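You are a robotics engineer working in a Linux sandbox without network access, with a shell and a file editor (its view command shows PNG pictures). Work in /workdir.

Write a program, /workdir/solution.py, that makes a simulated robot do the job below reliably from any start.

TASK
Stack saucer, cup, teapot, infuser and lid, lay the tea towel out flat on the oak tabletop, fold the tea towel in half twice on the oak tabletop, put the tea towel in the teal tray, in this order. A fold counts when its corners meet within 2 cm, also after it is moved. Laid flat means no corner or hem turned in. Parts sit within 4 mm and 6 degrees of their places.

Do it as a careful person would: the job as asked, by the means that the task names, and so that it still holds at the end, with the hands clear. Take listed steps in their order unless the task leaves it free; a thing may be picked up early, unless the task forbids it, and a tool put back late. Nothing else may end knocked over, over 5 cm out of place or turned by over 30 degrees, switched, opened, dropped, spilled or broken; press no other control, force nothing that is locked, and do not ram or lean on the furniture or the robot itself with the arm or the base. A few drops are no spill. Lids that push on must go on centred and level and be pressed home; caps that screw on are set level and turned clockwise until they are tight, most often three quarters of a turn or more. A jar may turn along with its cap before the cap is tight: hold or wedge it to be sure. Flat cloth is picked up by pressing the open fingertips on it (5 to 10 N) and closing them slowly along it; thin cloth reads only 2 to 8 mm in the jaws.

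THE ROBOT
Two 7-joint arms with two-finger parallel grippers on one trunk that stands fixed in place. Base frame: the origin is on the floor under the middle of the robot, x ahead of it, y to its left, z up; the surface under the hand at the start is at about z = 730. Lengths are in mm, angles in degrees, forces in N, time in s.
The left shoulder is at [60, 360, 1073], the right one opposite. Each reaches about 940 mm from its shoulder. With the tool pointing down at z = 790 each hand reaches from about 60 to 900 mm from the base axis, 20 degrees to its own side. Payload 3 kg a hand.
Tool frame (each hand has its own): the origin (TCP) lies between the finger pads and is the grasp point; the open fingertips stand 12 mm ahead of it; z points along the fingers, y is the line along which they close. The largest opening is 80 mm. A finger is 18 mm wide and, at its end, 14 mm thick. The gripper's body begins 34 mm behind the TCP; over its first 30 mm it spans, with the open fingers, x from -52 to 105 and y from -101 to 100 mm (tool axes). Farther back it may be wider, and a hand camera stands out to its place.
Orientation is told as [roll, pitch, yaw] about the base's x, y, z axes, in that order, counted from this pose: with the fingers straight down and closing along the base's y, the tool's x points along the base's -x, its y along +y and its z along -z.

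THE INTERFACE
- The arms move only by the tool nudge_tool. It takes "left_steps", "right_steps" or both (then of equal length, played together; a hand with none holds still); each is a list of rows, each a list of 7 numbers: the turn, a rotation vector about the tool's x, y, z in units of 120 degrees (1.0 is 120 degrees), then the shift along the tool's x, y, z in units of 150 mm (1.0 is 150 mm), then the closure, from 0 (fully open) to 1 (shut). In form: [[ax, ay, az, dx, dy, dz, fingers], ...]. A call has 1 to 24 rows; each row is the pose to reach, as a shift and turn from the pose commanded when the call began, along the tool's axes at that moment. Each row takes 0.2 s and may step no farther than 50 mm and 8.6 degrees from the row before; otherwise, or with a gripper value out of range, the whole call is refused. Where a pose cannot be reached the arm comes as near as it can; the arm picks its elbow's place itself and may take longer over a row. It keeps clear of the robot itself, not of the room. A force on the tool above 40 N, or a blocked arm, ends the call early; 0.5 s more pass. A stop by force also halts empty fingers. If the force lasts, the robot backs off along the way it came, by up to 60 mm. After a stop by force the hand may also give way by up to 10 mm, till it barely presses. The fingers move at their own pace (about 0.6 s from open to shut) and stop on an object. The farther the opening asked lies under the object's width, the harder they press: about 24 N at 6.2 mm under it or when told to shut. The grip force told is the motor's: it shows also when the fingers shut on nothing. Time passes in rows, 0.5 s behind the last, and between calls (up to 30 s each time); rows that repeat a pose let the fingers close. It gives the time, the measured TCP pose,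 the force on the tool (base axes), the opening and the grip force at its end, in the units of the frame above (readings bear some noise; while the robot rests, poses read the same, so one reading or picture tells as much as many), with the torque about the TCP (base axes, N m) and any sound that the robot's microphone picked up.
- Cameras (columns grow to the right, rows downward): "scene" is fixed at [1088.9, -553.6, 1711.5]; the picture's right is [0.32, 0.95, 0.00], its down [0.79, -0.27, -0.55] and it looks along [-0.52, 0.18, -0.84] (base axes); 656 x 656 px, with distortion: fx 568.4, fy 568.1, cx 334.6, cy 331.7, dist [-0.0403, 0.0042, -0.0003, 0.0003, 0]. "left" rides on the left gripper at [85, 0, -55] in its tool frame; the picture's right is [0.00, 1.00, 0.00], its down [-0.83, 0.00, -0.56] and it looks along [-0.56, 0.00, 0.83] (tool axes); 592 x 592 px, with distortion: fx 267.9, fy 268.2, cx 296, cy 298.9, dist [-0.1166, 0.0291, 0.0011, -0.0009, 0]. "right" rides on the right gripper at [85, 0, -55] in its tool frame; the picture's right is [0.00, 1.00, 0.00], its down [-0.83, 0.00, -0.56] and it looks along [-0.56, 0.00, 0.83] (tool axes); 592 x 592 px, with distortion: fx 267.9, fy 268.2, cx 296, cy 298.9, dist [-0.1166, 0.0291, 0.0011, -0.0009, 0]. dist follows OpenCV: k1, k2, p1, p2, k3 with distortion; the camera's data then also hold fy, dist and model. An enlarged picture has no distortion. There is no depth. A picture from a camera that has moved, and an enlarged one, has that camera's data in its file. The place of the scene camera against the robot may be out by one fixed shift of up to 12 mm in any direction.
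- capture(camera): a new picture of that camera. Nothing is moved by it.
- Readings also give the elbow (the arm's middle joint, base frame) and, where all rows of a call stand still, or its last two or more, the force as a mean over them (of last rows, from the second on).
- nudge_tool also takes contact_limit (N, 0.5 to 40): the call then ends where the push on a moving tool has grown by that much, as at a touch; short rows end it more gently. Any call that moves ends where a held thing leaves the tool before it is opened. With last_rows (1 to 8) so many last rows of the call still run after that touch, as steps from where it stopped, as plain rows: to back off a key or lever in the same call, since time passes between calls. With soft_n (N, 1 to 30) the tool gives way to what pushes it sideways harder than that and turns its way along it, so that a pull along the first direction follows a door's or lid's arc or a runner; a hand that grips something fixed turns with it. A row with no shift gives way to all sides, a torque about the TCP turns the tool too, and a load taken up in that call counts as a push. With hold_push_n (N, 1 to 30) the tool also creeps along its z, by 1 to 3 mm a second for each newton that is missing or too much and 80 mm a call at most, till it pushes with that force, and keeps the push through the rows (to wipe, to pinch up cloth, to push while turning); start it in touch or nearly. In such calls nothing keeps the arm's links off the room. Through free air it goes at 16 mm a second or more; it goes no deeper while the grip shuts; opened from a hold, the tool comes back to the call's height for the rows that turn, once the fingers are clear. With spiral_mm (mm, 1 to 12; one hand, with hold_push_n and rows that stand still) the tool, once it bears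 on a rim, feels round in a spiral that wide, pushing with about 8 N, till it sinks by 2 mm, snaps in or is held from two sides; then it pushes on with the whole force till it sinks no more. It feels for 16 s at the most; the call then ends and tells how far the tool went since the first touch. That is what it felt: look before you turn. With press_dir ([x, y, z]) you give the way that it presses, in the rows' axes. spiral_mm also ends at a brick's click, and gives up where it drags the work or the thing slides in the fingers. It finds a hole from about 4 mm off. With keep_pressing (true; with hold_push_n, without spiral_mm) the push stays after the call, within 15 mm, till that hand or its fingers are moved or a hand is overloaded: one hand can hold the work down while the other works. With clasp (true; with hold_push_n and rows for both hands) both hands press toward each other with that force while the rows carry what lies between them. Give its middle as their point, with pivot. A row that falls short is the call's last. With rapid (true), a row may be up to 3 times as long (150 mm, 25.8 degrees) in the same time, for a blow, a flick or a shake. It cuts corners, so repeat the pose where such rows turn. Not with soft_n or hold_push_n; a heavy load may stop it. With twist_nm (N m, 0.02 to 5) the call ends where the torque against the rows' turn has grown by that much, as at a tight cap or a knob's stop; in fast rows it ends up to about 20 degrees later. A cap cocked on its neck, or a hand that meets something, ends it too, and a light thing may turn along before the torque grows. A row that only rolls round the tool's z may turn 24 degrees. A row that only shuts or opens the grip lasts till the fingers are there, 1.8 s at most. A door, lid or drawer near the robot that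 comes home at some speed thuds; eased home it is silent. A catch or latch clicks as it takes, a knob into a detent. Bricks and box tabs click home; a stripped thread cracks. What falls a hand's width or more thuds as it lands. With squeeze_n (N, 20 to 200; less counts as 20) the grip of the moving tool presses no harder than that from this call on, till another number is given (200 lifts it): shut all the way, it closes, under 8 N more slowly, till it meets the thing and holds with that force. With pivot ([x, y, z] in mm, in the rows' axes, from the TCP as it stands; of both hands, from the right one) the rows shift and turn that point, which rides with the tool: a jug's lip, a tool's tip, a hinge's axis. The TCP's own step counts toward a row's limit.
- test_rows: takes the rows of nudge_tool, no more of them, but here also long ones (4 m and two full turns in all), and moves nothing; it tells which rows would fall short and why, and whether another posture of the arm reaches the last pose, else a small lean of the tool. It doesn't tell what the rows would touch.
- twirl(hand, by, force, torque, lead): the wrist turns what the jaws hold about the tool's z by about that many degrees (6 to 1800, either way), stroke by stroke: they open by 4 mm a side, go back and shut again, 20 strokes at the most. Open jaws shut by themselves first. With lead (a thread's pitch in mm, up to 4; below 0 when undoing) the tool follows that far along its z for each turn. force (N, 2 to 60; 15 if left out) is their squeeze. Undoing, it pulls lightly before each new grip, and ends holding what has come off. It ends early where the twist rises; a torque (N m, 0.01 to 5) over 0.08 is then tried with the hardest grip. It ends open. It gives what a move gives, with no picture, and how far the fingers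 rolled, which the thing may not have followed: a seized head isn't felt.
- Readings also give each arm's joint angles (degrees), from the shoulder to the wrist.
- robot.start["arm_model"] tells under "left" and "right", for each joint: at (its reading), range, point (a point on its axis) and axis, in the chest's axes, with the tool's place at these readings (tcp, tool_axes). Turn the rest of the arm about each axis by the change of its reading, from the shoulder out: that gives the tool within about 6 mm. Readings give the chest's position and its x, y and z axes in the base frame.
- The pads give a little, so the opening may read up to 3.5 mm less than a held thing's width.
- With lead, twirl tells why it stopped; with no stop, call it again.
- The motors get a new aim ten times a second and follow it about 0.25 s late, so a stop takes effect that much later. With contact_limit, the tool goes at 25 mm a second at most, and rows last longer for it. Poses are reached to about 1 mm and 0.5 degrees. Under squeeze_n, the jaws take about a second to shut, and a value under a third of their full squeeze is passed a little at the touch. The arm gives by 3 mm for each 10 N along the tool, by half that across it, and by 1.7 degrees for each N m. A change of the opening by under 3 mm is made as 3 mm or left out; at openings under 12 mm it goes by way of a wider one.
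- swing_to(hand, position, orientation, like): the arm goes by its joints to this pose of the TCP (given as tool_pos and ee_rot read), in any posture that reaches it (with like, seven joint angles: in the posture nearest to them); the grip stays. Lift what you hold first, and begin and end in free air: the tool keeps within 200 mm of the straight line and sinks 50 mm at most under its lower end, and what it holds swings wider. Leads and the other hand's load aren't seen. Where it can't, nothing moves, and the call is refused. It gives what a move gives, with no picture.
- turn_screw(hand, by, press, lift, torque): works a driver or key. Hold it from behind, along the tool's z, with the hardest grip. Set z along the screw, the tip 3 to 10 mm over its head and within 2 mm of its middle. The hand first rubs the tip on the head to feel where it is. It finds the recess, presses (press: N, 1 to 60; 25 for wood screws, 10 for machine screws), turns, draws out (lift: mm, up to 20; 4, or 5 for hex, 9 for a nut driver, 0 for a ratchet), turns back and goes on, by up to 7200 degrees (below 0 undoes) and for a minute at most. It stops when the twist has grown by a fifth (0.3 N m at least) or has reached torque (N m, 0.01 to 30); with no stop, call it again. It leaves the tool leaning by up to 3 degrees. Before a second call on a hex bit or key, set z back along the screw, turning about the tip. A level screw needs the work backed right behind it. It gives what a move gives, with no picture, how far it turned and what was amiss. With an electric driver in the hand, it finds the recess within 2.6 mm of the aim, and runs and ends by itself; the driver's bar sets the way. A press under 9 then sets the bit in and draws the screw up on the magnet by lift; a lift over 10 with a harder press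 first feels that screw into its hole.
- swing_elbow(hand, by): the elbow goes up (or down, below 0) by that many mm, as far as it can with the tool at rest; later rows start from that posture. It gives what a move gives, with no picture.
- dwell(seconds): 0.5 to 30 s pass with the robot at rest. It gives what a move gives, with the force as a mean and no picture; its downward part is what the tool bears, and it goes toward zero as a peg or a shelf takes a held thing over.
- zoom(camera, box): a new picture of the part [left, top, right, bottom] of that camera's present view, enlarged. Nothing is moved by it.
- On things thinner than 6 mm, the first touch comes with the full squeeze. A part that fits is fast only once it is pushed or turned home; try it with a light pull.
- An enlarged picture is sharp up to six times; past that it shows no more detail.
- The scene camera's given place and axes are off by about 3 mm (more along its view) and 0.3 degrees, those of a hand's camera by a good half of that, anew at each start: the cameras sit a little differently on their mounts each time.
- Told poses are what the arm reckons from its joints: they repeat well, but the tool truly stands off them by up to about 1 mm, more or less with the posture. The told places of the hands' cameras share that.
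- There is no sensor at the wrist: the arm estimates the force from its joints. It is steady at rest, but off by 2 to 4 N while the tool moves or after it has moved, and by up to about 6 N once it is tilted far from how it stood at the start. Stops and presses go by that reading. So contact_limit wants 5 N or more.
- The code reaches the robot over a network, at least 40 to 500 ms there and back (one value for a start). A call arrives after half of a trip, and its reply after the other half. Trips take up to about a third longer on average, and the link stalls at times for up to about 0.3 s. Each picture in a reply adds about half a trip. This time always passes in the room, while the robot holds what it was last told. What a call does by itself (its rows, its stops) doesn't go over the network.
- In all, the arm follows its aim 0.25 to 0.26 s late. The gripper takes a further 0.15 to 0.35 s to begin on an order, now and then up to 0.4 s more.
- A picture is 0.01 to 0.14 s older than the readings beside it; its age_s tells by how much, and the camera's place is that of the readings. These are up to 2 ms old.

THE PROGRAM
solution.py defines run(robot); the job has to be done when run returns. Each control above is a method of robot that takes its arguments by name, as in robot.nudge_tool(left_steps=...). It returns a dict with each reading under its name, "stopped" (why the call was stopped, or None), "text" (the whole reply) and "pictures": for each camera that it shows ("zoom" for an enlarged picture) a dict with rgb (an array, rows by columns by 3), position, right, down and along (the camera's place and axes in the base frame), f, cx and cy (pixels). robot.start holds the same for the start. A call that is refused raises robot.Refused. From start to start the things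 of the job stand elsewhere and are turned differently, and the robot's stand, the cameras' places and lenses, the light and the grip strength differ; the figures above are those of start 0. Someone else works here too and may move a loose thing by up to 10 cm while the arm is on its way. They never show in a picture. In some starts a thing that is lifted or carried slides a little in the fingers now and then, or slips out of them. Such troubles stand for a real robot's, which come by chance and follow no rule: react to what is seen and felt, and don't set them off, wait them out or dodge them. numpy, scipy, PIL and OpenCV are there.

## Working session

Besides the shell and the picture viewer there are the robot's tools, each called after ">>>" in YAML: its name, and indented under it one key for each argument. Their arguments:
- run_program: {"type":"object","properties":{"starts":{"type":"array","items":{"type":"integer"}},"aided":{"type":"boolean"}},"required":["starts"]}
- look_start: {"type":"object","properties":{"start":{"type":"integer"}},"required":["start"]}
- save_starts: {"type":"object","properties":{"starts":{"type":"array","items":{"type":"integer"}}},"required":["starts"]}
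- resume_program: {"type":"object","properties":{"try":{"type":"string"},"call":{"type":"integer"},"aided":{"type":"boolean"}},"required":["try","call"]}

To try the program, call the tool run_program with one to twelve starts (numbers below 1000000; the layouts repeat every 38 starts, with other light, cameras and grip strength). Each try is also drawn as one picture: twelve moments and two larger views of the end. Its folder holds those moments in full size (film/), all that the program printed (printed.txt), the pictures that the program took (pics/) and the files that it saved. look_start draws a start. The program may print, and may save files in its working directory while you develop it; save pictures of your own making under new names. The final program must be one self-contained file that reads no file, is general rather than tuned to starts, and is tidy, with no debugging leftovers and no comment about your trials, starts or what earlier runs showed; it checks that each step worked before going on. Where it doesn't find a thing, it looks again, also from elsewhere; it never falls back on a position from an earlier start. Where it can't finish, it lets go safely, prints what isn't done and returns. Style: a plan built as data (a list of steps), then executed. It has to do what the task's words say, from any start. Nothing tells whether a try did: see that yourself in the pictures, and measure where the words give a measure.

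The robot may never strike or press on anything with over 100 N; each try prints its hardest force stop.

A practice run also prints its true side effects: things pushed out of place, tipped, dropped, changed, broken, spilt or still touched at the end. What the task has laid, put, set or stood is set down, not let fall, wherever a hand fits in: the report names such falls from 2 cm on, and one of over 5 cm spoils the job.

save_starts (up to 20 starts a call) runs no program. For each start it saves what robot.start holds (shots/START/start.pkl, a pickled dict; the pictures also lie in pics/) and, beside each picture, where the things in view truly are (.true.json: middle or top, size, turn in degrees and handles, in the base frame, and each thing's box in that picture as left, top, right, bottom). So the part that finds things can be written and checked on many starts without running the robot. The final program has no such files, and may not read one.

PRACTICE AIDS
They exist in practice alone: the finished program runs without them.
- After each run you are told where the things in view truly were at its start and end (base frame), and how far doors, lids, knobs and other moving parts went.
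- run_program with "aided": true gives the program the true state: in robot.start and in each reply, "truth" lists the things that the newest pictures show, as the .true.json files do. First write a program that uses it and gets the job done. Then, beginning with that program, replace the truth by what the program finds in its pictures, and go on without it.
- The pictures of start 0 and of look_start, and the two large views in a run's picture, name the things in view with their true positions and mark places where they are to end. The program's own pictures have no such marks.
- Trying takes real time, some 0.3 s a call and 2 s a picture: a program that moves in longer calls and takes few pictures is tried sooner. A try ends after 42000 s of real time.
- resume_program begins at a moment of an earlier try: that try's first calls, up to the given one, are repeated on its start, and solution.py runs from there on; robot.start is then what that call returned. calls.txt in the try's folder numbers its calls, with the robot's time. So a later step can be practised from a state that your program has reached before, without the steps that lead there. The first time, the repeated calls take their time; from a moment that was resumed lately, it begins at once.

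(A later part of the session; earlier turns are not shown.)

```bash
cd /workdir; cat dev/towel.py
```

```text
# ---------------------------------------------------------------- finding corners in the air

DIAGONAL = 456.0


def beside(tip, toward, back, up, lean):
    return tip - bearing(toward) * back + UP * up, tool_axes(toward, lean)


def approach(hand, tip):
    """The heading along which a hand can best reach up to a point in the air."""
    swing = np.interp(norm((tip - SHOULDER[hand])[:2]), (350.0, 550.0, 650.0, 750.0), (80.0, 60.0, 42.0, 36.0))
    return azimuth(hand, tip) + (swing if hand == "right" else -swing)


def looking_poses(hand, tip):
    side = 1.0 if hand == "right" else -1.0
    return [beside(tip, approach(hand, tip) + side * swing, 215.0, 110.0, 85.0) for swing in (22.0, 0.0, -22.0)]


def reaching_poses(tip, toward):
    """Poses that bring the fingers, pointing upward, round a hanging corner from below."""
    return [beside(tip, toward, *place) for place in ((170.0, -30.0, 120.0), (15.0, -40.0, 125.0), (0.0, 20.0, 125.0))]


def legs_to_look(job, hand, tip):
    first, *rest = looking_poses(hand, tip)
    return [{hand: pose} for pose in job.rig.route(hand, job.rig.aim[hand], first, OPEN) + rest]


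def hang_up(job, holder, twist):
    """Lifts the towel clear of the table, to where the other hand can reach its lower end. Gives that place."""
    taker, options = other(holder), []
    for u, v, h in product(np.arange(-200.0, -39.0, 40.0), np.arange(-100.0, 101.0, 40.0), (300.0, 345.0, 390.0)):
        tip = job.table.at(u, v, h)
        if pointing_for_reach(holder, tip + UP * DIAGONAL)[1]:
            room = min(arm_room(job, taker, *pose) for pose in reaching_poses(tip, approach(taker, tip))[:2])
            distance = norm((tip - SHOULDER[taker])[:2])
            options.append((norm(tip - job.table.at(-100.0, -20.0, 300.0)) / 10.0 + lacking(room, 60.0, 5.0)
                            + lacking(130.0, abs(distance - 570.0), 20.0), tip))
    options.sort(key=lambda option: option[0])
    for rank in RANKS[RANKS < len(options)]:
        tip = options[rank][1]
        toward = approach(taker, tip)
        stages = [raised(job, [holder], 300.0), {holder: (tip + UP * DIAGONAL, toward + 180.0 + twist)}]
        reaching = [{taker: pose} for pose in reaching_poses(tip, toward)]
        if job.rig.can(legs_through(job, stages) + legs_to_look(job, taker, tip) + reaching):
            note('station', holder, rank, options[rank][0], job.table.local(tip))
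            convey(job, stages)
            return tip
    raise Failed("no place was found to hang the towel")


def find_lowest_corner(job, hand, guess):
    """Looks at the hanging towel from three sides, and again if it ends far from the guess or not plainly in a corner."""
    for last in (False, True):
        legs, views = legs_to_look(job, hand, guess), []
        if not job.rig.can(legs):
            break
        for part in (legs[:-2], legs[-2:-1], legs[-1:]):
            job.rig.play(part + [{hand: ()}])
            views.append(job.rig.capture(hand))
            note('look', 'low')
        tip, is_corner = lowest_point(views, guess)
        note('lowest', tip, 'low', is_corner, 'length', norm(tip - job.rig.aim[other(hand)][0]))
        if abs(tip[2] - guess[2]) < 110.0 and (is_corner or last):
            return tip, is_corner
        guess = at_height(guess, np.clip(tip[2] - 30.0, guess[2] + 10.0, guess[2] + 170.0))
    raise Failed("the lower end of the hanging towel was not found")


def levelling_legs(job, taker, tip, toward):
    """Legs that swing two hands from one above the other to side by side, with the tools turning downward."""
    holder = other(taker)
    top = job.rig.aim[holder][0]
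    span, legs = np.clip(norm(top - tip) - 70.0, 250.0, 370.0), []
    for share in (1 / 3, 2 / 3, 1.0):
        line = bearing(toward) * np.sin(share * np.pi / 2) + UP * np.cos(share * np.pi / 2)
        middle = at_height((top + tip) / 2, np.interp(share, (0, 1), ((top + tip)[2] / 2, tip[2] + 120.0)))
        legs.append(poses_of({taker: (middle - line * span / 2, toward), holder: (middle + line * span / 2, toward + 180.0)}))
        if share < 1.0:
            legs[-1][taker] = beside(middle - line * span / 2, toward, 0.0, 0.0, 125.0 * (1.0 - share))
    return legs


def take_lowest_corner(job, holder, twist):
    """Hangs the towel from one hand and takes its lowest corner with the other. Gives how far down that hung."""
    rig, taker = job.rig, other(holder)
    tip, is_corner = find_lowest_corner(job, taker, hang_up(job, holder, twist))
    length = norm(tip - rig.aim[holder][0])
    for swing in (0.0, 12.0, -12.0, 24.0, -24.0):
        toward = approach(taker, tip) + swing
        poses, levelling = reaching_poses(tip, toward), levelling_legs(job, taker, tip, toward)
        if min(arm_room(job, taker, *pose) for pose in poses) > 10.0 and rig.can([{taker: pose} for pose in poses] + levelling):
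            break
    else:
        raise Failed("the hand does not get to the hanging corner")
    rig.move(taker, *poses[:2])
    rig.move(taker, poses[2], (), (None, None, 0.0), step=22.0)
    note('air', swing, rig.width(taker), 'held', rig.capture(taker))
    if not job.holds(taker):
        rig.move(taker, (None, None, OPEN), *poses[1::-1], looking_poses(taker, tip)[1])
        raise Failed("the hanging corner was not gripped")
    if not rig.play(levelling, step=40.0, persist=3) or not all(map(job.holds, HANDS)):
        raise Failed("the towel slipped out of the fingers")
    note('level', 'held')
    job.cornered = job.cornered | {taker} if is_corner else job.cornered - {taker}
    return length


def hand_over(job, keeper):
    """Brings both hands close together high above the table and lets one of them go."""
    rig, hand, path = job.rig, other(keeper), ((0.0, 630.0),)
    lays = lays_over(job, np.arange(-260.0, -19.0, 40.0), np.arange(-100.0, 121.0, 40.0), np.arange(-150.0, -29.0, 20.0), 1.0)
    here = {hand: p for hand, (p, _) in rig.aim.items()}
    costs = sum(norm(p - here[hand]) for hand, (p, _) in lays.stages(250.0, path)[0].items()) / 30.0
    costs += lacking(-job.table.outside(TABLE_HALF, lays.at(0.0, 0.0)), 100.0)
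    with suppress(Failed):
        convey(job, best_lay(job, "hand the towel over", lays, costs, 250.0, path).stages(250.0, path))
    rig.move(hand, (None, None, OPEN))
    p, axes = rig.aim[hand]
    p = p + unit(p - rig.aim[keeper][0]) * 130.0
    rig.move(hand, (p, leant_for_reach(hand, p, yaw_of(axes))))


# ---------------------------------------------------------------- laying the towel out

SHORT_SPAN = 295.0
FLAT_AT = -78.0
CROWN = ((253.0, 290.0), (245.0, 238.0), (135.0, 170.0), (0.0, 62.0))
SPREAD = ((405.0, 425.0), (400.0, 392.0), (280.0, 320.0), (125.0, 180.0), (50.0, 108.0), (15.0, 62.0), (0.0, 40.0))


def pinching_cost(job, hand, points, spread):
    """A cost for how badly a hand could pinch at points that may turn out so far from these."""
    return (lacking(spare_reach(hand, at_height(points, TABLE_Z + 14.0)), spread)
            + lacking(clear_of_trays(job, points), spread + 30.0)
            + lacking(-job.table.outside(TABLE_HALF, points), spread + 10.0)
            + lacking(clear_of_china(job, points), spread + 70.0))


class Lays:
    """Ways for both hands to lay the towel down, moving square to the line between them with the cloth trailing.

    Each has the middle between the hands at its end, the heading from the left hand to the right one, and each
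    hand's yaw against that line.
    """

    def __init__(self, *fields):
        self.fields = np.broadcast_arrays(*fields)
        self.x, self.y, self.angle, self.side, *self.grips = self.fields

    def __getitem__(self, index):
        return Lays(*(field[index] for field in self.fields))

    def at(self, along, back, h=0.0):
        middle = np.stack([self.x, self.y, np.full_like(self.x, TABLE_Z + h)], -1)
        return middle + bearing(self.angle) * along + bearing(self.angle + 90.0 * self.side) * back

    def onward(self):
        return self.angle - 90.0 * self.side

    def stages(self, span, path):
        return [{hand: (self.at(way * span / 2, back, h), self.angle + grip)
                 for hand, way, grip in zip(HANDS, (-1, 1), self.grips)} for back, h in path]


def lays_over(job, us, vs, angles, side):
    u, v, angle = (x.ravel() for x in np.meshgrid(us, vs, angles))
    return Lays(*job.table.at(u, v).T[:2], job.table.angle + angle, side, 0.0, 0.0)


def best_lay(job, what, lays, costs, span, path):
    """Chooses among lays with their costs, and with yaws that twist the cloth in the fingers little."""
    aim = job.rig.aim
    line = heading(aim["right"][0] - aim["left"][0])
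    reach = sum(lacking(spare_reach(hand, p), -60.0, 20.0)
                for stage in lays.stages(span, path[::3]) for hand, (p, _) in stage.items())
    best = np.argsort(costs + reach)[:120, None, None]
    twists = np.meshgrid(*[np.arange(-90.0, 91.0, 30.0)] * 2)
    lays = Lays(*lays[best].fields[:4], *(yaw_of(aim[hand][1]) - line + twist for hand, twist in zip(HANDS, twists)))
    stages = lays.stages(span, path)
    costs = costs[best] + sum((twist / 20.0) ** 2 for twist in twists) + sum(stage_cost(job, x) for x in stages) / 3
    for hand in HANDS:
        roll = wrist_roll(hand, *stages[0][hand]) - wrist_roll(hand, aim[hand][0], yaw_of(aim[hand][1]))
        costs += IMPOSSIBLE * (np.abs(roll) > 190.0)
    lift = raised(job, HANDS, 200.0)
    return lays[choose(job, what, costs, lambda index: legs_through(job, [lift] + lays[index].stages(span, path)))]


def hang_taut(job, lay, path, longest):
    """Lifts the towel to the start of a path and pulls it taut. Gives how far apart the hands then are."""
    span = norm(job.rig.aim["left"][0] - job.rig.aim["right"][0])
    convey(job, [raised(job, HANDS, 200.0)] + lay.stages(np.clip(span - 15.0, 190.0, longest - 85.0), path[:1]))
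    return stretch(job, longest)


def across_line(pinches, line):
    """Ways to pinch, with a cost where the pleat would not run along a line."""
    return [(cost + 12.0 * np.sin(np.radians(yaw - heading(line))) ** 2, point, yaw) for cost, point, yaw in pinches]


def take_two(job, pairs):
    """Pinches the best of some pairs (cost, tip, tip) with both hands. Tells whether they got to one."""
    options = []
    for cost, *tips in pairs:
        for order in (tips, tips[::-1]):
            line = order[1].point - order[0].point
            ways = {hand: across_line(tip.pinches, line) for hand, tip in zip(HANDS, order)}
            turned = lacking(70.0, abs(wrap(heading(line) - job.table.angle + 90.0)), 4.0)
            lifted = crowding(*(arm_balls(hand, tip.point + UP * 200.0, -UP, heading(line)) for hand, tip in zip(HANDS, order)))
            options += [(cost + more + turned + lifted, poses) for more, poses in press_pairs(job, ways, NIP.gap)]
    try:
        poses = reachable(job, [option for option in options if option[0] < 300.0], NIP.gap)
    except Failed:
        return False
    if not pinch(job, poses, NIP):
        raise Failed("the towel was not gripped by both hands")
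    return True


def take_anywhere(job, outline):
    """Pinches the towel with one hand, at best on a square corner far from its middle."""
    ways = [(cost + abs(tip.angle - 90.0) / 6.0 + (240.0 - norm(tip.point - outline.middle)) / 4.0, point, yaw)
            for tip in outline.tips() for cost, point, yaw in tip.pinches]
    ways += [(110.0, outline.middle, yaw) for yaw in (0.0, 60.0, 120.0)]
    if not pinch(job, reachable(job, [x for hand in HANDS for x in press_poses(job, hand, ways, NIP.gap)], NIP.gap), NIP):
        raise Failed("the towel was not gripped")


def next_corner(lays, keeper, back=165.0):
    """Where the corner a short edge from the keeper's lies, once the towel hung by its diagonal has been trailed."""
    return lays.at(92.0 if keeper == "right" else -92.0, back)


def keeper_cost(job, lays, keeper):
    """The cost of lays if this hand is to keep its corner and the other one is to take the next."""
    hand, corner, touchdown = other(keeper), next_corner(lays, keeper), next_corner(lays, keeper, CROWN[1][0])
    cost = pinching_cost(job, hand, corner, 45.0) + 60.0 * (keeper not in job.cornered)
    cost += lacking(np.minimum(-job.table.outside(TABLE_HALF, touchdown), clear_of_trays(job, touchdown)), 65.0, 5.0)
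    return cost + stage_cost(job, {hand: (corner + UP * 14.0, lays.angle), keeper: lays.stages(440.0, CROWN)[-1][keeper]}) / 2


def crown_lays(job):
    """The ways to trail the towel's two free corners on the table, with their costs."""
    lays = lays_over(job, np.arange(-100.0, 141.0, 20.0), np.arange(-160.0, 61.0, 20.0), np.arange(-135.0, -44.0, 15.0), -1.0)
    costs = np.minimum(*(keeper_cost(job, lays, keeper) for keeper in HANDS))
    costs += np.abs(wrap(lays.angle - job.table.angle + 90.0)) / 10.0
    for (back, h), along in product(CROWN, np.linspace(-230.0, 230.0, 9)):
        hem = lays.at(along, back, h - min(h, 222.0, 380.0 - 1.45 * abs(along)))
        costs += lacking(clear_of_china(job, hem), 35.0, 6.0)
    return lays, costs + sum(lacking(spare_reach(hand, p), -110.0, 12.0) for hand, (p, _) in lays.stages(440.0, CROWN)[-1].items())


def lay_crown(job, lays, costs):
    """Pulls the diagonal taut and trails the corners that hang below it on the table.

    Gives the hand that is to let go, and where the corner next to the other hand should lie.
    """
    lay = best_lay(job, "hang the towel by its diagonal", lays, costs, 450.0, CROWN)
    span = hang_taut(job, lay, CROWN, 475.0) - 8.0
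    note('crown', 'held')
    if span > 454.0:
        job.cornered = set(HANDS)
    convey(job, lay.stages(span, CROWN), step=30.0)
    keeper = min(HANDS, key=lambda keeper: keeper_cost(job, lay, keeper))
    return other(keeper), next_corner(lay, keeper)


def take_next_corner(job, hand, place):
    """Lets a hand go and pinches with it the corner that lies near a place."""
    keeper = other(hand)
    p, axes = job.rig.aim[keeper]
    held = at_height(p, TABLE_Z)
    for aside in (0.5, 0.25):
        leant = leant_for_reach(keeper, p, yaw_of(axes), unit(place - held) * aside)
        if job.clearance(p, leant, 0.0, job.posts()) > 20.0 and job.rig.can([{keeper: (p, leant)}]):
            job.rig.move(keeper, (p, leant))
            break
    for grip in (NIP, WIDE_NIP):
        release(job, [hand])
        tips = Outline([job.look(place, 340.0)], job.table).tips()
        note('tips', job.table.local(place), [(job.table.local(tip.point)[:2].astype(int), int(tip.angle)) for tip in tips], 'towel')
        ways = [(cost + norm(tip.point - place) / 4.0 + abs(tip.angle - 90.0) / 4.0, point, yaw)
                for tip in tips if 125.0 < norm(tip.point - held) < 290.0 and norm(tip.point - place) < 125.0
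                for cost, point, yaw in across_line(tip.pinches, tip.point - held)]
        if not ways:
            raise Failed("the towel's next corner did not show")
        if pinch(job, reachable(job, press_poses(job, hand, ways, grip.gap), grip.gap), grip):
            return
    raise Failed("the towel's next corner was not gripped")


def lane(job):
    """The line between the trays, as a place along the table's v, that the towel is best laid along and folded on."""
    vs = np.arange(-120.0, 120.0, 4.0)
    lines = job.table.at(np.linspace(-270.0, 120.0, 14), vs[:, None])
    room = clear_of_trays(job, lines).min(1)
    costs = lacking(room, TOWEL[1] / 2 + 45.0, 20.0) + lacking(room, TOWEL[1] / 2 + 10.0, 1.0)
    costs += creasing_cost(job, job.table.at(FLAT_AT, vs), np.full_like(vs, job.table.angle + 90.0), TOWEL[1]) / 4.0
    return vs[np.argmin(costs)]


def spread(job):
    """Draws the towel by the two held corners onto the table, and lets them drop just past its near edge."""
    middle = lane(job)
    lays = lays_over(job, np.arange(-342.0, -279.0, 12.0), middle + np.arange(-48.0, 25.0, 12.0), -90.0, 1.0)
    u, v, _ = job.table.local(lays.at(0.0, 0.0)).T
    costs = np.abs(u + 318.0) / 2.0 + np.abs(v - middle) / 2.0
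    costs += lacking(clear_of_trays(job, job.table.at(-100.0, v)), TOWEL[1] / 2 + 10.0, 3.0)
    lay = best_lay(job, "spread the towel", lays, costs, 235.0, SPREAD)
    span = hang_taut(job, lay, SPREAD, SHORT_SPAN + 10.0)
    if span > SHORT_SPAN:
        raise Failed("the hands did not have a short edge of the towel")
    note('edge', 'held')
    convey(job, lay.stages(span - 6.0, SPREAD), step=30.0)
    job.towel = lay.at(0.0, 200.0)
    share = covered_share(job, Frame(job.towel, job.table.angle).grid(150.0, 130.0, 10.0).reshape(-1, 3))
    note('share', share, 'towel')
    if share < 0.6:
        raise Failed("the towel did not open on the table")
    apart = lay.stages(span + 60.0, ((-8.0, 48.0),))
    clear = all(job.clearance(*pose, 50.0, job.posts()) > 15.0 for pose in poses_of(apart[0]).values())
    release(job, HANDS, 50.0, apart * clear)


def slide(job, ways, shift, turned=0.0):
    """Presses on the cloth in one of some ways (a cost, the middle, the yaw) and slides it, turning as well."""
    posts, options = job.posts(), []
    for hand in HANDS:
        for cost, poses in press_poses(job, hand, ways, OPEN):
            p, axes = poses[hand]
            final = turn(UP, turned) @ axes
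            if abs(wrist_roll(hand, p + shift, yaw_of(final)) - wrist_roll(hand, p, yaw_of(axes)) - turned) < 120.0:
                options.append((cost + job.pose_cost(hand, p + shift, final, OPEN, posts), poses))
    poses = reachable(job, options, OPEN)
    (hand, (_, axes)), = poses.items()
    press(job, poses, OPEN, 6.5)
    job.rig.move(hand, (job.rig.aim[hand][0] + shift, turn(UP, turned) @ axes), (), step=13.0, swing=7.0,
                 hold_push_n=6.5, press_dir=[float(x) for x in -axes[2]])
    release(job, [hand], OPEN)


def draw_onto_table(job):
    """Draws the towel by its far end until the near end has come up over the table's edge."""
    outline = see_towel(job)
    note('laid', outline, 'towel')
    u, v, _ = job.table.local(outline.rim).T
    if u.max() < -170.0:
        raise Failed("too little of the towel lay on the table")
    middles = [np.mean([v[band].min(), v[band].max()]) if band.any() else 0.0
               for band in (np.abs(u - u.max() + 60.0) < 30.0, np.abs(u + 240.0) < 20.0)]
    end = np.median(u[(u > u.max() - 90.0) & (np.abs(v - middles[0]) < 60.0) | (u == u.max())])
    skew = np.clip(np.degrees(np.arctan2(middles[0] - middles[1], max(end + 180.0, 150.0))), -10.0, 10.0)
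    point = job.table.at(end - 20.0, middles[0])
    goal = job.table.at(FLAT_AT + TOWEL[0] / 2 - 20.0, np.clip(lane(job), middles[0] - 25.0, middles[0] + 25.0))
    note('draw', skew, job.table.local(point), job.table.local(goal))
    slide(job, [(0.0, point, job.table.angle + skew)], goal - point, -skew)
    job.towel = goal - job.table.u * 180.0


def set_down_cloth(job):
    """Opens the hands, after laying whatever cloth they hold on the free part of the table."""
    holders = sorted((hand for hand in HANDS if job.holds(hand)), key=lambda hand: spare_reach(hand, job.table.at(-100.0, 0.0, 50.0)))
    release(job, [hand for hand in HANDS if hand not in holders[-1:] and job.rig.gap[hand] < OPEN], OPEN)
    for hand in holders[-1:]:
        job.park(other(hand))
        ends = job.table.grid(200.0, 120.0, 20.0)[:, :, None]
        yaws = yaw_of(job.rig.aim[hand][1]) + np.array([0.0, -60.0, 60.0])
        stages = [{hand: (ends + job.table.u * u + UP * h, yaws)} for u, h in ((160.0, 470.0), (150.0, 330.0), (0.0, 35.0))]
        costs = sum(stage_cost(job, stage) for stage in stages) + norm(ends - job.table.at(-150.0, -20.0)) / 5.0
        costs += lacking(clear_of_china(job, ends), 130.0) + lacking(-job.table.outside(TABLE_HALF, ends), 80.0)
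        lift = raised(job, [hand], 300.0)

        def legs_of(index):
            return legs_through(job, [lift] + [candidate(index, costs.shape, stage) for stage in stages])

        with suppress(Failed):
            job.rig.play(legs_of(choose(job, "set the towel down", costs, legs_of)), step=35.0, persist=4)
        job.towel = at_height(job.rig.aim[hand][0], TABLE_Z) + job.table.u * 80.0
        release(job, [hand], OPEN)


def short_edges(outline):
    """Pairs of square corners, with costs, that lie a short edge apart on a towel that is mostly open."""
    pairs = []
    for a, b in combinations(outline.tips(), 2):
        flaws = abs(norm(a.point - b.point) - TOWEL[1]), abs(a.angle - 90.0), abs(b.angle - 90.0)
        depth = abs(np.cross(unit(a.point - b.point), outline.middle - a.point)[2])
        if outline.area > 0.65 * TOWEL.prod() and flaws[0] < 40.0 and max(flaws[1:]) < 22.0 and depth > 145.0:
            pairs.append((sum(flaws) / 2.0, a, b))
    return pairs


def take_short_edge(job):
    """From the towel in one hand or both, gets to both holding the ends of a short edge."""
    holder = max((hand for hand in HANDS if job.holds(hand)), key=lambda hand: hand in job.cornered)
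    for count in range(4):
        if job.holds(other(holder)):
            hand_over(job, holder)
        elif job.rig.gap[other(holder)] < OPEN:
            release(job, [other(holder)], OPEN)
            job.park(other(holder))
        length = take_lowest_corner(job, holder, (-70.0, 0.0, 70.0)[job.rounds % 3])
        holder = other(holder)
        if length > 410.0 - 10.0 * count:
            lays, costs = crown_lays(job)
            note('crown cost', costs.min(), sorted(job.cornered))
            if costs.min() < 50.0 + 30.0 * count:
                return take_next_corner(job, *lay_crown(job, lays, costs))
    raise Failed("the towel did not hang open")


def far_edge(job, outline):
    """The same for the far end of a towel that is nearly flat. Spread by that end, it is turned over."""
    frame, size = outline.box(job.table.angle)
    tips = []
    for side in (-1.0, 1.0):
        point = outline.rim[np.argmin(norm(outline.rim - frame.at(size[0] / 2, side * size[1] / 2)))]
        middle = point - frame.u * 30.0 - frame.v * side * 12.0
        tips.append(Tip(point, 90.0, [(abs(skew) / 4.0, middle, frame.angle + 90.0 + skew) for skew in (0.0, -20.0, 20.0)]))
    nearly_flat = outline.area > 0.85 * TOWEL.prod() and size[0] > size[1] and norm(tips[0].point - tips[1].point) > 215.0
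    return [(0.0, *tips)] * bool(nearly_flat)


def open_out(job):
    """One round of getting a short edge into the hands and spreading the towel by it."""
    job.rounds += 1
    if len(job.free_hands()) < 2:
        take_short_edge(job)
    elif job.respread < 2 and (take_two(job, far_edge(job, job.outline))
                               or job.respread == 0 and take_two(job, short_edges(job.outline))):
        job.respread += 1
    else:
        job.respread = 0
        take_anywhere(job, job.outline)
        take_short_edge(job)
    spread(job)
    draw_onto_table(job)


def lies_flat(job):
    """Looks at the towel from right above and tells whether it lies on the tabletop with nothing turned in."""
    job.outline = see_towel(job, closely=True)
    frame, size = job.outline.box(job.table.angle)
    corners, deepest = job.outline.dents(frame, size)
    note('flat', job.table.local(frame.centre), frame.angle - job.table.angle, size, corners, deepest, 'towel')
    on_top = job.table.outside(TABLE_HALF, job.outline.rim).max() < 6.0 and clear_of_trays(job, job.outline.rim).min() > -6.0
    return on_top and np.all(size > TOWEL - 7.0) and max(corners.max(), deepest) < 10.0


def lay_flat(job):
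    """Opens the towel out once, from however it lies or hangs, and checks it."""
    if len(job.failures) > 1 and job.failures[-1] == job.failures[-2]:
        set_down_cloth(job)
    if len(job.free_hands()) == 2:
        release(job, [hand for hand in HANDS if job.rig.gap[hand] < OPEN], OPEN)
        job.outline = job.outline or see_towel(job)
    open_out(job)
    if not lies_flat(job):
        raise Failed("a corner or hem of the towel is turned in")
```

```bash
cd /workdir; cat dev/fold.py dev/main.py dev/hooks.py dev/c1.py dev/dbg.py dev/poses.py
```

```text
# ---------------------------------------------------------------- folding

INSET = 21.0
SCOOP_IN = 18.0
TAUT = 3.0
INTO_TRAY = ((130, 68), (70, 70), (0, 62), (-52, 45), (-47, 28))
PACKET = TOWEL / 2
HEADINGS = np.arange(-180.0, 180.0, 15.0)


def fold_path(low, brush):
    """The crease's way down, as distances from its end and heights. The hems first brush the table, then trail."""
    return ((low + brush + 30.0, low + 30.0), (low + brush + 10.0, low + 7.0), (low + 10.0, low - 12.0),
            (0.45 * low, 0.6 * low), (0.0, 27.0), (-45.0, 35.0))


def off_free_table(job, points, margin):
    """A cost for cloth that lies at these points, near a tray or the table's edge."""
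    return lacking(np.minimum(clear_of_trays(job, points), -job.table.outside(TABLE_HALF, points)), margin, 3.0)


def piece_cost(job, middles, angles, size):
    """The same for whole rectangles of this size, with their first side along the headings."""
    return np.max([off_free_table(job, middles + bearing(angles) * u * size[0] + bearing(angles + 90.0) * v * size[1], 16.0)
                   for u, v in product((-0.5, 0.0, 0.5), repeat=2)], 0)


def creasing_cost(job, middles, angles, length):
    """How badly the hands, back to back, could pinch the ends of lines of this length."""
    costs = []
    for line in (angles, angles + 180.0):
        half, places = bearing(line) * (length / 2 - INSET), at_height(middles, TABLE_Z + 22.0)
        costs.append(stage_cost(job, {"left": (places - half, line), "right": (places + half, line + 180.0)}, 300.0))
    return np.minimum(*costs)


def move_folded(job, frame, goal):
    """Slides the folded towel by its middle from one frame to another, and looks at it there."""
    turned = wrap(goal.angle - frame.angle)
    slide(job, [(0.0, frame.centre, frame.angle + yaw) for yaw in (0.0, 90.0)], goal.centre - frame.centre, turned)
    job.towel, job.crease = goal.centre, job.crease + turned
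    job.outline = see_towel(job, closely=True); miss(job, 'slid')


def check_fold(job, wanted):
    """Checks that the towel's outline is the rectangle that a fold of this size gives."""
    frame, size = job.outline.box(job.crease)
    corners, deepest = job.outline.dents(frame, size)
    note('fold', job.table.local(job.towel), job.table.local(frame.centre), frame.angle - job.table.angle, size, corners, deepest, job.outline.area / wanted.prod(), 'towel'); miss(job, 'fold'); study(job)
    if np.abs(size - wanted).max() > 22.0 or deepest > 25.0:
        raise Failed("the towel's edges do not meet")


def line_options(job, ends, gap):
    """Costs and poses for pinching both ends of a line, at best with the hands back to back."""
    angle, options = heading(ends[1] - ends[0]), []
    for first in HANDS:
        for cost, poses in press_pairs(job, {first: [(0.0, ends[0], angle)], other(first): [(0.0, ends[1], angle)]}, gap):
            facing = sum(np.dot(axes[:, 0], np.mean(ends, 0) - p) > 0.0 for p, axes in poses.values())
            options.append((cost + 15.0 * facing, poses))
    return options


def bring_within_reach(job, frame, size):
    """Slides the towel to where both hands can pinch its middle line, the frame's u, if they can't do so well here."""
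    def pinching(there):
        ends = there.at(np.array([-1.0, 1.0]) * (size[0] / 2 - INSET), 0.0)
        return min((cost for cost, _ in line_options(job, ends, 60.0)), default=IMPOSSIBLE)

    middles, angles = job.table.grid(220.0, 140.0, 20.0)[:, :, None], frame.angle + np.arange(-90.0, 91.0, 15.0)
    moving = 60.0 + piece_cost(job, middles, angles, size) + norm(middles - frame.centre) / 10.0 + np.abs(angles - frame.angle) / 5.0
    best, goal = pinching(frame), None
    here = best
    for flat in np.argsort(moving + creasing_cost(job, middles, angles, size[0]), axis=None)[RANKS[:10]]:
        i, j, k = np.unravel_index(flat, moving.shape)
        there = Frame(middles[i, j, 0], angles[k])
        if moving[i, j, k] < best:
            best, goal = min((best, goal), (moving[i, j, k] + pinching(there), there), key=lambda option: option[0])
    note('within', here, best)
    if goal:
        move_folded(job, frame, goal)


def pinch_middle_line(job, angle, grip, thickness):
    """Pinches the towel with both hands near the ends of the middle line that runs about along this heading.

    A pleat thinner than it should be lacks a layer: it is smoothed out and made again with a harder push.
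    """
    for push in (grip.push, grip.push + 5.0):
        frame, size = job.outline.box(angle)
        reach = size[0] / 2 - INSET
        ends = [frame.at(u, job.outline.edges_across(frame, u * 0.8).mean()) for u in (-reach, reach)]
        note('ends', [job.table.local(e) for e in ends], 'towel')
        poses = reachable(job, line_options(job, ends, grip.gap), grip.gap)
        if pinch(job, poses, replace(grip, push=push)) and min(map(job.rig.width, HANDS)) > thickness:
            return
        miss(job, 'thin')
        release(job, HANDS, grip.narrow)
        press(job, poses, grip.narrow, push, grip.gap + 6.0)
        release(job, HANDS, grip.gap + 6.0)
        job.outline = see_towel(job, closely=True); miss(job, 'smoothed')
    raise Failed("the towel's middle line was not gripped")


def fold_lays(job, hang, path, outlook):
    """The ways to lay down the towel that hangs from the hands, with costs; outlook gives those for the next step."""
    aim = job.rig.aim
    line = aim["right"][0] - aim["left"][0]
    span = norm(line)
    grid = np.meshgrid(np.arange(-260.0, 201.0, 20.0), np.arange(-160.0, 141.0, 20.0), HEADINGS, (1.0, -1.0))
    u, v, angle, side = (x.ravel() for x in grid)
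    grips = [yaw_of(aim[hand][1]) - heading(line) for hand in HANDS]
    lays = Lays(*job.table.at(u, v).T[:2], job.table.angle + angle, side, *grips)
    turned = np.abs(wrap(lays.angle - heading(line)))
    costs = turned / 6.0 + norm(lays.at(0.0, path[0][0]) - at_height(aim["left"][0] + line / 2, TABLE_Z)) / 25.0
    costs += piece_cost(job, lays.at(0.0, (path[1][0] - 10.0) / 2), lays.angle, (span + 2 * INSET, path[1][0] + 10.0))
    best = np.flatnonzero((costs < 90.0) & (turned < 125.0))
    lays = lays[best]
    stages = lays.stages(span, path)
    costs = costs[best] + sum(stage_cost(job, stages[i], upright) for i, upright in ((0, 50.0), (2, 50.0), (4, 150.0), (5, 10.0))) / 2
    for hand in HANDS:
        roll = wrist_roll(hand, *stages[0][hand]) - wrist_roll(hand, aim[hand][0], yaw_of(aim[hand][1]))
        costs += IMPOSSIBLE * (np.abs(roll) > 170.0)
    return lays, costs + outlook(lays.at(0.0, hang / 2 - 16.0), lays.onward())


def lay_fold(job, hang, path, pull, outlook):
    """Lifts the pinched line, pulling it taut by so much, till both halves hang together, and lays them down."""
    line = job.rig.aim["right"][0] - job.rig.aim["left"][0]
    span = norm(line) + pull
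    lays, costs = fold_lays(job, hang, path, outlook)
    lift = {hand: (p + unit(line) * side * pull / 2, yaw)
            for side, (hand, (p, yaw)) in zip((-1, 1), raised(job, HANDS, path[0][1] + 5.0).items())}
    lay = lays[choose(job, "lay the fold down", costs, lambda index: legs_through(
        job, [lift] + lays[index].stages(span, path)))]
    convey(job, [lift], step=30.0); miss(job, 'hang', lay.onward())
    convey(job, lay.stages(span, path)[:3], 28.0); miss(job, 'brush', lay.onward())
    convey(job, lay.stages(span, path)[3:5], 28.0); miss(job, 'down', lay.onward())
    release(job, HANDS, 24.0, lay.stages(span, path)[5:])
    job.towel, job.crease = lay.at(0.0, hang / 2 - 16.0), float(lay.onward())
    job.outline = see_towel(job, closely=True)


def fold_across(job):
    """Folds the flat towel so that its short edges meet."""
    pinch_middle_line(job, job.table.angle + 90.0, ONE_LAYER, 1.0)
    lay_fold(job, PACKET[0], fold_path(194.0, 55.0), 0.0, lambda middles, creases: np.minimum(creasing_cost(job, middles, creases, PACKET[0]), 80.0))
    check_fold(job, TOWEL / (2, 1) + 4.0)


def tray_frame(job):
    """The teal tray's frame, with v pointing to the free part of the table."""
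    return Frame(job.tray.centre, job.table.angle + wrap(job.tray.angle - job.table.angle, 180.0))


def boarding_cost(job, middles, creases):
    """How far packets lie from the place beside the tray, with the crease toward it, from which they go in."""
    tray = tray_frame(job)
    return np.minimum(np.abs(wrap(creases - tray.angle + 90.0)) / 2.0, 25.0) + norm(middles - tray.at(0.0, 220.0)) / 15.0


def fold_again(job):
    """Folds the towel at right angles to its first crease."""
    bring_within_reach(job, *job.outline.box(job.crease))
    pinch_middle_line(job, job.crease, TWO_LAYERS, 3.3); miss(job, 'pinch2')
    lay_fold(job, PACKET[1], fold_path(120.0, 85.0), TAUT, partial(boarding_cost, job))
    check_fold(job, PACKET[::-1] + 4.0)


def put_away(job):
    """Takes the packet by its last crease and draws it over the rim into the tray."""
    see_tray(job)
    tray = tray_frame(job)
    frame, size = job.outline.box(job.crease)
    if abs(wrap(frame.angle - tray.angle + 90.0)) > 20.0 or abs(tray.local(frame.centre)[0]) > 50.0:
        move_folded(job, frame, Frame(tray.at(0.0, 225.0), tray.angle - 90.0))
        frame, size = job.outline.box(job.crease)
    grip = frame.at(size[0] / 2 - SCOOP_IN, 0.0)
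    options = [option for hand in HANDS for option in press_poses(job, hand, [(0.0, grip, frame.angle + 90.0)], SCOOP.gap)]

    def stages_of(poses):
        (hand, (p, axes)), = poses.items()
        yaw = yaw_of(axes) + tray.angle - 90.0 - frame.angle
        return [{hand: (p + UP * 25.0, yaw_of(axes))}] + [
            {hand: (tray.at(0.0, v, h), yaw)} for v, h in INTO_TRAY]

    poses = reachable(job, [(cost + sum(stage_cost(job, x) for x in stages_of(poses)[1:4]), poses) for cost, poses in options], SCOOP.gap)
    if not pinch(job, poses, SCOOP):
        raise Failed("the packet was not gripped")
    miss(job, 'scoop')
    convey(job, stages_of(poses)[:3], step=20.0); miss(job, 'rim'); convey(job, stages_of(poses)[3:], step=20.0); miss(job, 'in')
    release(job, list(poses), 26.0)
    job.towel = tray.centre
    job.outline = see_towel(job)
    note('tray', tray.local(job.outline.rim).min(0), tray.local(job.outline.rim).max(0), 'towel'); miss(job, 'tray'); study(job)
    if tray.outside(TRAY_HALF, job.outline.rim).max() > 0.0 or job.outline.area < 0.85 * PACKET.prod():
        raise Failed("the towel does not lie inside the tray")


# ---------------------------------------------------------------- the plan

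@dataclass
class Step:
    """What is to be done, by which action, how often it may be tried, and how many steps to go back if it fails."""
    what: str
    action: object
    tries: int
    back: int = 0


PLAN = [
    Step("find the table and the things on it", survey, 2),
    Step("stand the cup on the saucer", partial(stack, part=CUP, base=SAUCER), 4),
    Step("stand the teapot on the cup", partial(stack, part=TEAPOT, base=CUP), 4),
    Step("put the infuser in the teapot", partial(stack, part=INFUSER, base=TEAPOT), 4),
    Step("put the lid on the infuser", partial(stack, part=LID, base=INFUSER), 4),
    Step("find where the teal tray leaves room", see_tray, 1),
    Step("lay the tea towel out flat", lay_flat, 16),
    Step("fold the tea towel in half", fold_across, 5, back=1),
    Step("fold the tea towel in half again", fold_again, 4, back=2),
    Step("put the tea towel in the teal tray", put_away, 3, back=3),
]


def leave(job):
    """Sets down whatever the hands still hold and takes them clear."""
    for action in (set_down_cloth, lambda job: job.park("left"), lambda job: job.park("right")):
        try:
            action(job)
        except (Failed, job.rig.robot.Refused) as failure:
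            print("While leaving:", failure)


def run(robot):
    job, index, tries = Job(robot), 0, [0] * len(PLAN)
    begin(job)
    while index < len(PLAN) and tries[index] < PLAN[index].tries and go_on(job, PLAN[index]):
        step = PLAN[index]
        tries[index] += 1
        try:
            step.action(job)
            index += 1
        except (Failed, robot.Refused) as failure:
            note('FAILED', step.what, failure, job.rig.reading['time_s'])
            job.failures.append(str(failure))
            if isinstance(failure, Lost):
                break
            index -= step.back
    leave(job)
    for step in PLAN[index:]:
        print("Not done:", step.what)

LIMIT = 300.0
T0 = []
WALL = time.time()
def begin(job):
    JOB.append(job)
    global INTO_TRAY
    if START % 2: INTO_TRAY = ((150, 120), (70, 125), (0, 100), (-52, 55), (-47, 28))
def go_on(job, step):
    t = job.rig.reading['time_s']; note('STEP', step.what, t)
    if step.action is lay_flat:
        T0.append(t)
        return t - T0[0] < LIMIT and time.time() - WALL < 52 * 60
    return time.time() - WALL < 75 * 60
def study(job):
    try:
        C = np.array(truth(job.rig, 'tea towel')['own_corners'], float); mid = job.outline.middle
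        if norm(C - C.mean(0)).max() > 70: return
        c = C.mean(0); out = heading(mid - c); posts, options = job.posts(), []
        for hand, dy, lean in product(HANDS, (0., 25., -25.), (-10., 5., 20.)):
            axes = tool_axes(out + dy + 180.0, -lean); p = c - axes @ (CAMERA_AXES[2] * 200. + CAMERA_AT)
            axes2 = tool_axes(out + dy, lean); p2 = c - axes2 @ (CAMERA_AXES[2] * 200. + CAMERA_AT)
            for q, a in ((p, axes), (p2, axes2)):
                look = a @ CAMERA_AXES[2]
                if np.dot(look[:2], (mid - c)[:2]) > 0: options.append((job.pose_cost(hand, q, a, OPEN, posts) + abs(dy) / 3 - 40 * look[2] + norm(q - job.rig.aim[hand][0]) / 100, hand, q, a))
        hand = job.go_to_best(options); job.rig.zoom(hand, c, 45.0); note('study', 'towel')
    except Failed as e: note('study failed', e)

def virtual_stack(job):
    survey(job); z = 4.; tb = job.table; job.placings = {}
    for p in PARTS: job.placings[p] = Placing(tb.at(-176, 230, z), UP, tb.angle); z += p.seat
    job.placings[Part('other', 110., 72., 0, (), ())] = Placing(tb.at(0, 290, 4.), UP)
PLAN[:6] = [Step('survey', virtual_stack, 2)]

_run = run
def run(robot):
    try: _run(robot)
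    except Exception:
        import traceback; log(traceback.format_exc())


# ---- development only
import os, pickle, re, sys
START = int(re.search(r'start(\d+)', os.getcwd()).group(1)) if re.search(r'start(\d+)', os.getcwd()) else -1
LOG = open('log.txt', 'a', buffering=1) if START >= 0 else sys.stdout
TRUTH = {}
JOB = []
NCALL = [0]
def log(*a): print(*a, file=LOG)
def r1(v): return np.round(np.asarray(v, float), 1).tolist()
STD = ('time_s', 'left_', 'right_', 'chest', 'left joints', 'right joints')
_call = Rig.call
def _logged(self, control, **kw):
    t = time.time()
    if not TRUTH:
        for th in self.robot.start.get('truth') or []: TRUTH[th['name']] = th
    rep = _call(self, control, **kw); NCALL[0] += 1
    for th in rep.get('truth') or []: TRUTH[th['name']] = th
    s = '#%d %s' % (NCALL[0], control)
    if control in ('nudge_tool', 'swing_to', 'dwell'):
        for h in HANDS:
            if h+'_steps' in kw or kw.get('hand') == h:
                s += ' %s[%d] %s %s F%s w%.1f/%.0f' % (h[0].upper(), len(kw.get(h+'_steps', [])), rep[h+'_tool_pos'], rep[h+'_ee_rot'], rep.get(h+'_mean force', rep[h+'_wrist_force']), rep[h+'_width'], rep[h+'_finger_force'])
        s += ' t=%s' % rep['time_s']
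    else: s += ' %s' % kw.get('camera', '')
    if control == 'test_rows' and not any('would fall' in k for k in rep): return rep
    if control in ('capture', 'zoom'):
        pic = list(rep['pictures'].values())[0]
        os.makedirs('shots', exist_ok=True)
        cv2.imwrite('shots/%03d.png' % NCALL[0], np.asarray(pic['rgb'])[..., ::-1])
        pickle.dump(dict(pic={k: v for k, v in pic.items() if k != 'rgb'}, truth=dict(TRUTH), camera=kw['camera'], control=control,
                         cast=self.cast.get(kw['camera']), reading={k: v for k, v in self.reading.items() if k not in ('pictures', 'text', 'truth', 'arm_model')}), open('shots/%03d.pkl' % NCALL[0], 'wb'))
    extra = [l for l in rep.get('text', '').split('\n') if l and not l.startswith(STD)] if control not in ('capture', 'zoom') else []
    log(s, 'real=%.0f' % (time.time()-t), ('STOP ' + str(rep['stopped'])) if rep.get('stopped') else '', *[e for e in extra if e != rep.get('stopped')])
    return rep
Rig.call = _logged
def truth(rig, name):
    if not TRUTH:
        for th in rig.robot.start.get('truth') or []: TRUTH[th['name']] = th
    return TRUTH[name]
def corners(rig, say=True):
    t = truth(rig, 'tea towel'); C = np.array(t['own_corners'])
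    if say: log('   towel', C.astype(int).tolist(), t['lies_open'], t['top_z'], 'sides', [int(norm(C[i]-C[(i+1) % 4])) for i in range(4)])
    return C

NAMES = dict(saucer='blue-rimmed saucer', cup='wide teacup', teapot='little teapot', infuser='tea infuser', lid='teapot lid')
def fmt(a):
    if isinstance(a, Part):
        t = TRUTH.get(NAMES[a.name])
        if not t: return a.name
        c = np.array(t['centre'], float)-(14*bearing(t['yaw']) if a is CUP else 0)
        return '%s[true %s y%d t%d]' % (a.name, r1(c), t['yaw'], t['tilt'])
    if isinstance(a, Placing): return 'foot%s tilt%s h%.0f' % (r1(a.foot), r1(np.degrees(a.axis[:2])), a.handle)
    if isinstance(a, Frame): return 'frame%s %.1f' % (r1(a.centre[:2]), a.angle)
    if isinstance(a, View): return ''
    if isinstance(a, Outline): return 'outline(%.0f%% sure %.2f)' % (a.area/TOWEL.prod()*100, a.sure.mean())
    if isinstance(a, str) and a == 'towel':
        t = TRUTH.get('tea towel')
        if not t or not JOB or not JOB[0].table: return a
        return 'TRUE%s %s' % (str([np.round(JOB[0].table.local(c)).astype(int).tolist() for c in t['own_corners']]).replace(' ', ''), t['lies_open'])
    if isinstance(a, str) and a == 'low' and 'tea towel' in TRUTH:
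        C = np.array(TRUTH['tea towel']['own_corners']); i = np.argsort(C[:, 2]); return 'LOW%d%s next+%d' % (i[0], str(C[i[0]].astype(int).tolist()).replace(' ', ''), C[i[1], 2] - C[i[0], 2])
    if isinstance(a, str) and a == 'held' and 'tea towel' in TRUTH:
        C = np.array(TRUTH['tea towel']['own_corners']); rig = JOB[0].rig
        return ' '.join('%s:c%d@%d' % (h[0], np.argmin(norm(C - rig.pose(h)[0])), norm(C - rig.pose(h)[0]).min()) for h in HANDS) + ' sides' + str([int(norm(C[i] - C[(i + 1) % 4])) for i in range(4)]).replace(' ', '')
    if isinstance(a, (float, np.floating)): return '%.2f' % a
    if isinstance(a, np.ndarray): return str(r1(a))
    if isinstance(a, (tuple, list)): return '(' + ' '.join(fmt(x) for x in a) + ')'
    return str(a)
def note(*a): log('   >', *[fmt(x) for x in a])
POSES = {0: ([561.0, -400.0], 0.0, [493.0, -701.0], -2.0), 1: ([711.0, -50.0], 0.0, [643.0, -353.0], -1.0), 2: ([644.0, 78.0], 45.0, [783.0, -198.0], 47.0), 3: ([611.0, -50.0], 0.0, [537.0, -345.0], -3.0), 4: ([611.0, -400.0], 0.0, [490.0, -695.0], -5.0), 5: ([611.0, -400.0], 0.0, [543.0, -700.0], 1.0), 6: ([611.0, -50.0], 0.0, [524.0, -345.0], 5.0), 7: ([661.0, 0.0], 0.0, [622.0, -304.0], -3.0), 8: ([561.0, -400.0], 0.0, [475.0, -712.0], 0.0), 9: ([680.0, 43.0], 45.0, [825.0, -234.0], 46.0), 10: ([644.0, 149.0], 45.0, [824.0, -87.0], 46.0), 11: ([711.0, -50.0], 0.0, [607.0, -350.0], 1.0), 12: ([680.0, 114.0], 45.0, [817.0, -166.0], 43.0), 13: ([680.0, 43.0], 45.0, [823.0, -226.0], 47.0), 14: ([680.0, 43.0], 45.0, [812.0, -248.0], 42.0), 15: ([611.0, -50.0], 0.0, [533.0, -353.0], -3.0), 16: ([611.0, -50.0], 0.0, [519.0, -351.0], 0.0), 17: ([661.0, 0.0], 0.0, [623.0, -301.0], -2.0), 18: ([680.0, 43.0], 45.0, [851.0, -217.0], 45.0), 19: ([611.0, -50.0], 0.0, [524.0, -347.0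], -5.0), 20: ([680.0, 114.0], 45.0, [836.0, -144.0], 42.0), 21: ([611.0, -50.0], 0.0, [521.0, -358.0], -2.0), 22: ([680.0, 43.0], 45.0, [845.0, -197.0], 46.0), 23: ([680.0, 43.0], 45.0, [839.0, -238.0], 45.0), 24: ([680.0, 43.0], 45.0, [853.0, -209.0], 47.0), 25: ([611.0, -50.0], 0.0, [498.0, -354.0], -1.0), 26: ([511.0, -50.0], 0.0, [436.0, -351.0], 0.0), 27: ([511.0, -50.0], 0.0, [438.0, -351.0], 1.0), 28: ([661.0, 0.0], 0.0, [580.0, -306.0], -3.0), 29: ([644.0, 78.0], 45.0, [803.0, -178.0], 40.0), 30: ([680.0, 43.0], 45.0, [847.0, -207.0], 40.0), 31: ([680.0, 43.0], 45.0, [829.0, -221.0], 45.0), 32: ([511.0, -350.0], 0.0, [416.0, -652.0], 4.0), 33: ([661.0, 0.0], 0.0, [557.0, -295.0], -6.0), 34: ([644.0, 78.0], 45.0, [787.0, -205.0], 49.0), 35: ([611.0, -50.0], 0.0, [560.0, -340.0], -3.0), 36: ([680.0, 43.0], 45.0, [845.0, -198.0], 46.0), 37: ([680.0, 43.0], 45.0, [828.0, -227.0], 40.0)}

def setup(job):
    c, a, b, ba = POSES[START % 38]; job.table = tb = Frame((*c, 0), a)
    job.tray = Frame((*b, 0), ba) if b else Frame(tb.at(-80, -300), a)
    job.tea_tray = Frame(tb.at(-71, 278), tb.angle); z = 4.
    for p in PARTS: job.placings[p] = Placing(tb.at(-176, 230, z), UP, tb.angle); z += p.seat
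    job.placings[SAUCER] = Placing(tb.at(-176, 230, 4.), UP); job.towel = tb.at(-80, -20)
    job.placings[Part('other', 110., 72., 0, (), ())] = Placing(tb.at(0, 290, 4.), UP)
def true_outline(job):
    C = np.array(truth(job.rig, 'tea towel')['own_corners'], float); o = Outline.__new__(Outline)
    if np.cross(C[1] - C[0], C[2] - C[1])[2] < 0: C = C[::-1]
    o.rim = np.vstack([np.linspace(C[i], C[(i + 1) % 4], int(norm(C[i] - C[(i + 1) % 4]) / 2), endpoint=False) for i in range(4)]); o.middle = C.mean(0)
    return o
def miss(job, what, angle=None):
    C = np.array(truth(job.rig, 'tea towel')['own_corners'], float)
    if START >= 0 and 'scene' in job.rig.robot.start['pictures'] and 'Mock' not in str(type(job.rig.robot)):
        x, y = np.clip(View(job.rig.robot.start['pictures']['scene']).project(np.array(truth(job.rig, 'tea towel')['centre'], float)), 85, 570)
        job.rig.call('zoom', camera='scene', box=[int(x - 80), int(y - 80), int(x + 80), int(y + 80)])
    if angle is None: angle = job.table.angle if job.crease is None else job.crease
    L = Frame(C.mean(0), angle).local(C); f = lambda v: str(np.round(v).astype(int).tolist()).replace(' ', '')
    D = [norm(C[i] - C[j]) for i, j in ((0, 3), (1, 2), (0, 1), (3, 2), (0, 2), (1, 3))]
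    log('   > MISS', what, f(L), 'f1', f(D[:2]), 'max', int(max(D)), 'top', int(truth(job.rig, 'tea towel').get('top_z', 0) - 730), 'w', [job.rig.width(h) for h in HANDS if job.holds(h)], 't', job.rig.reading['time_s'])
```

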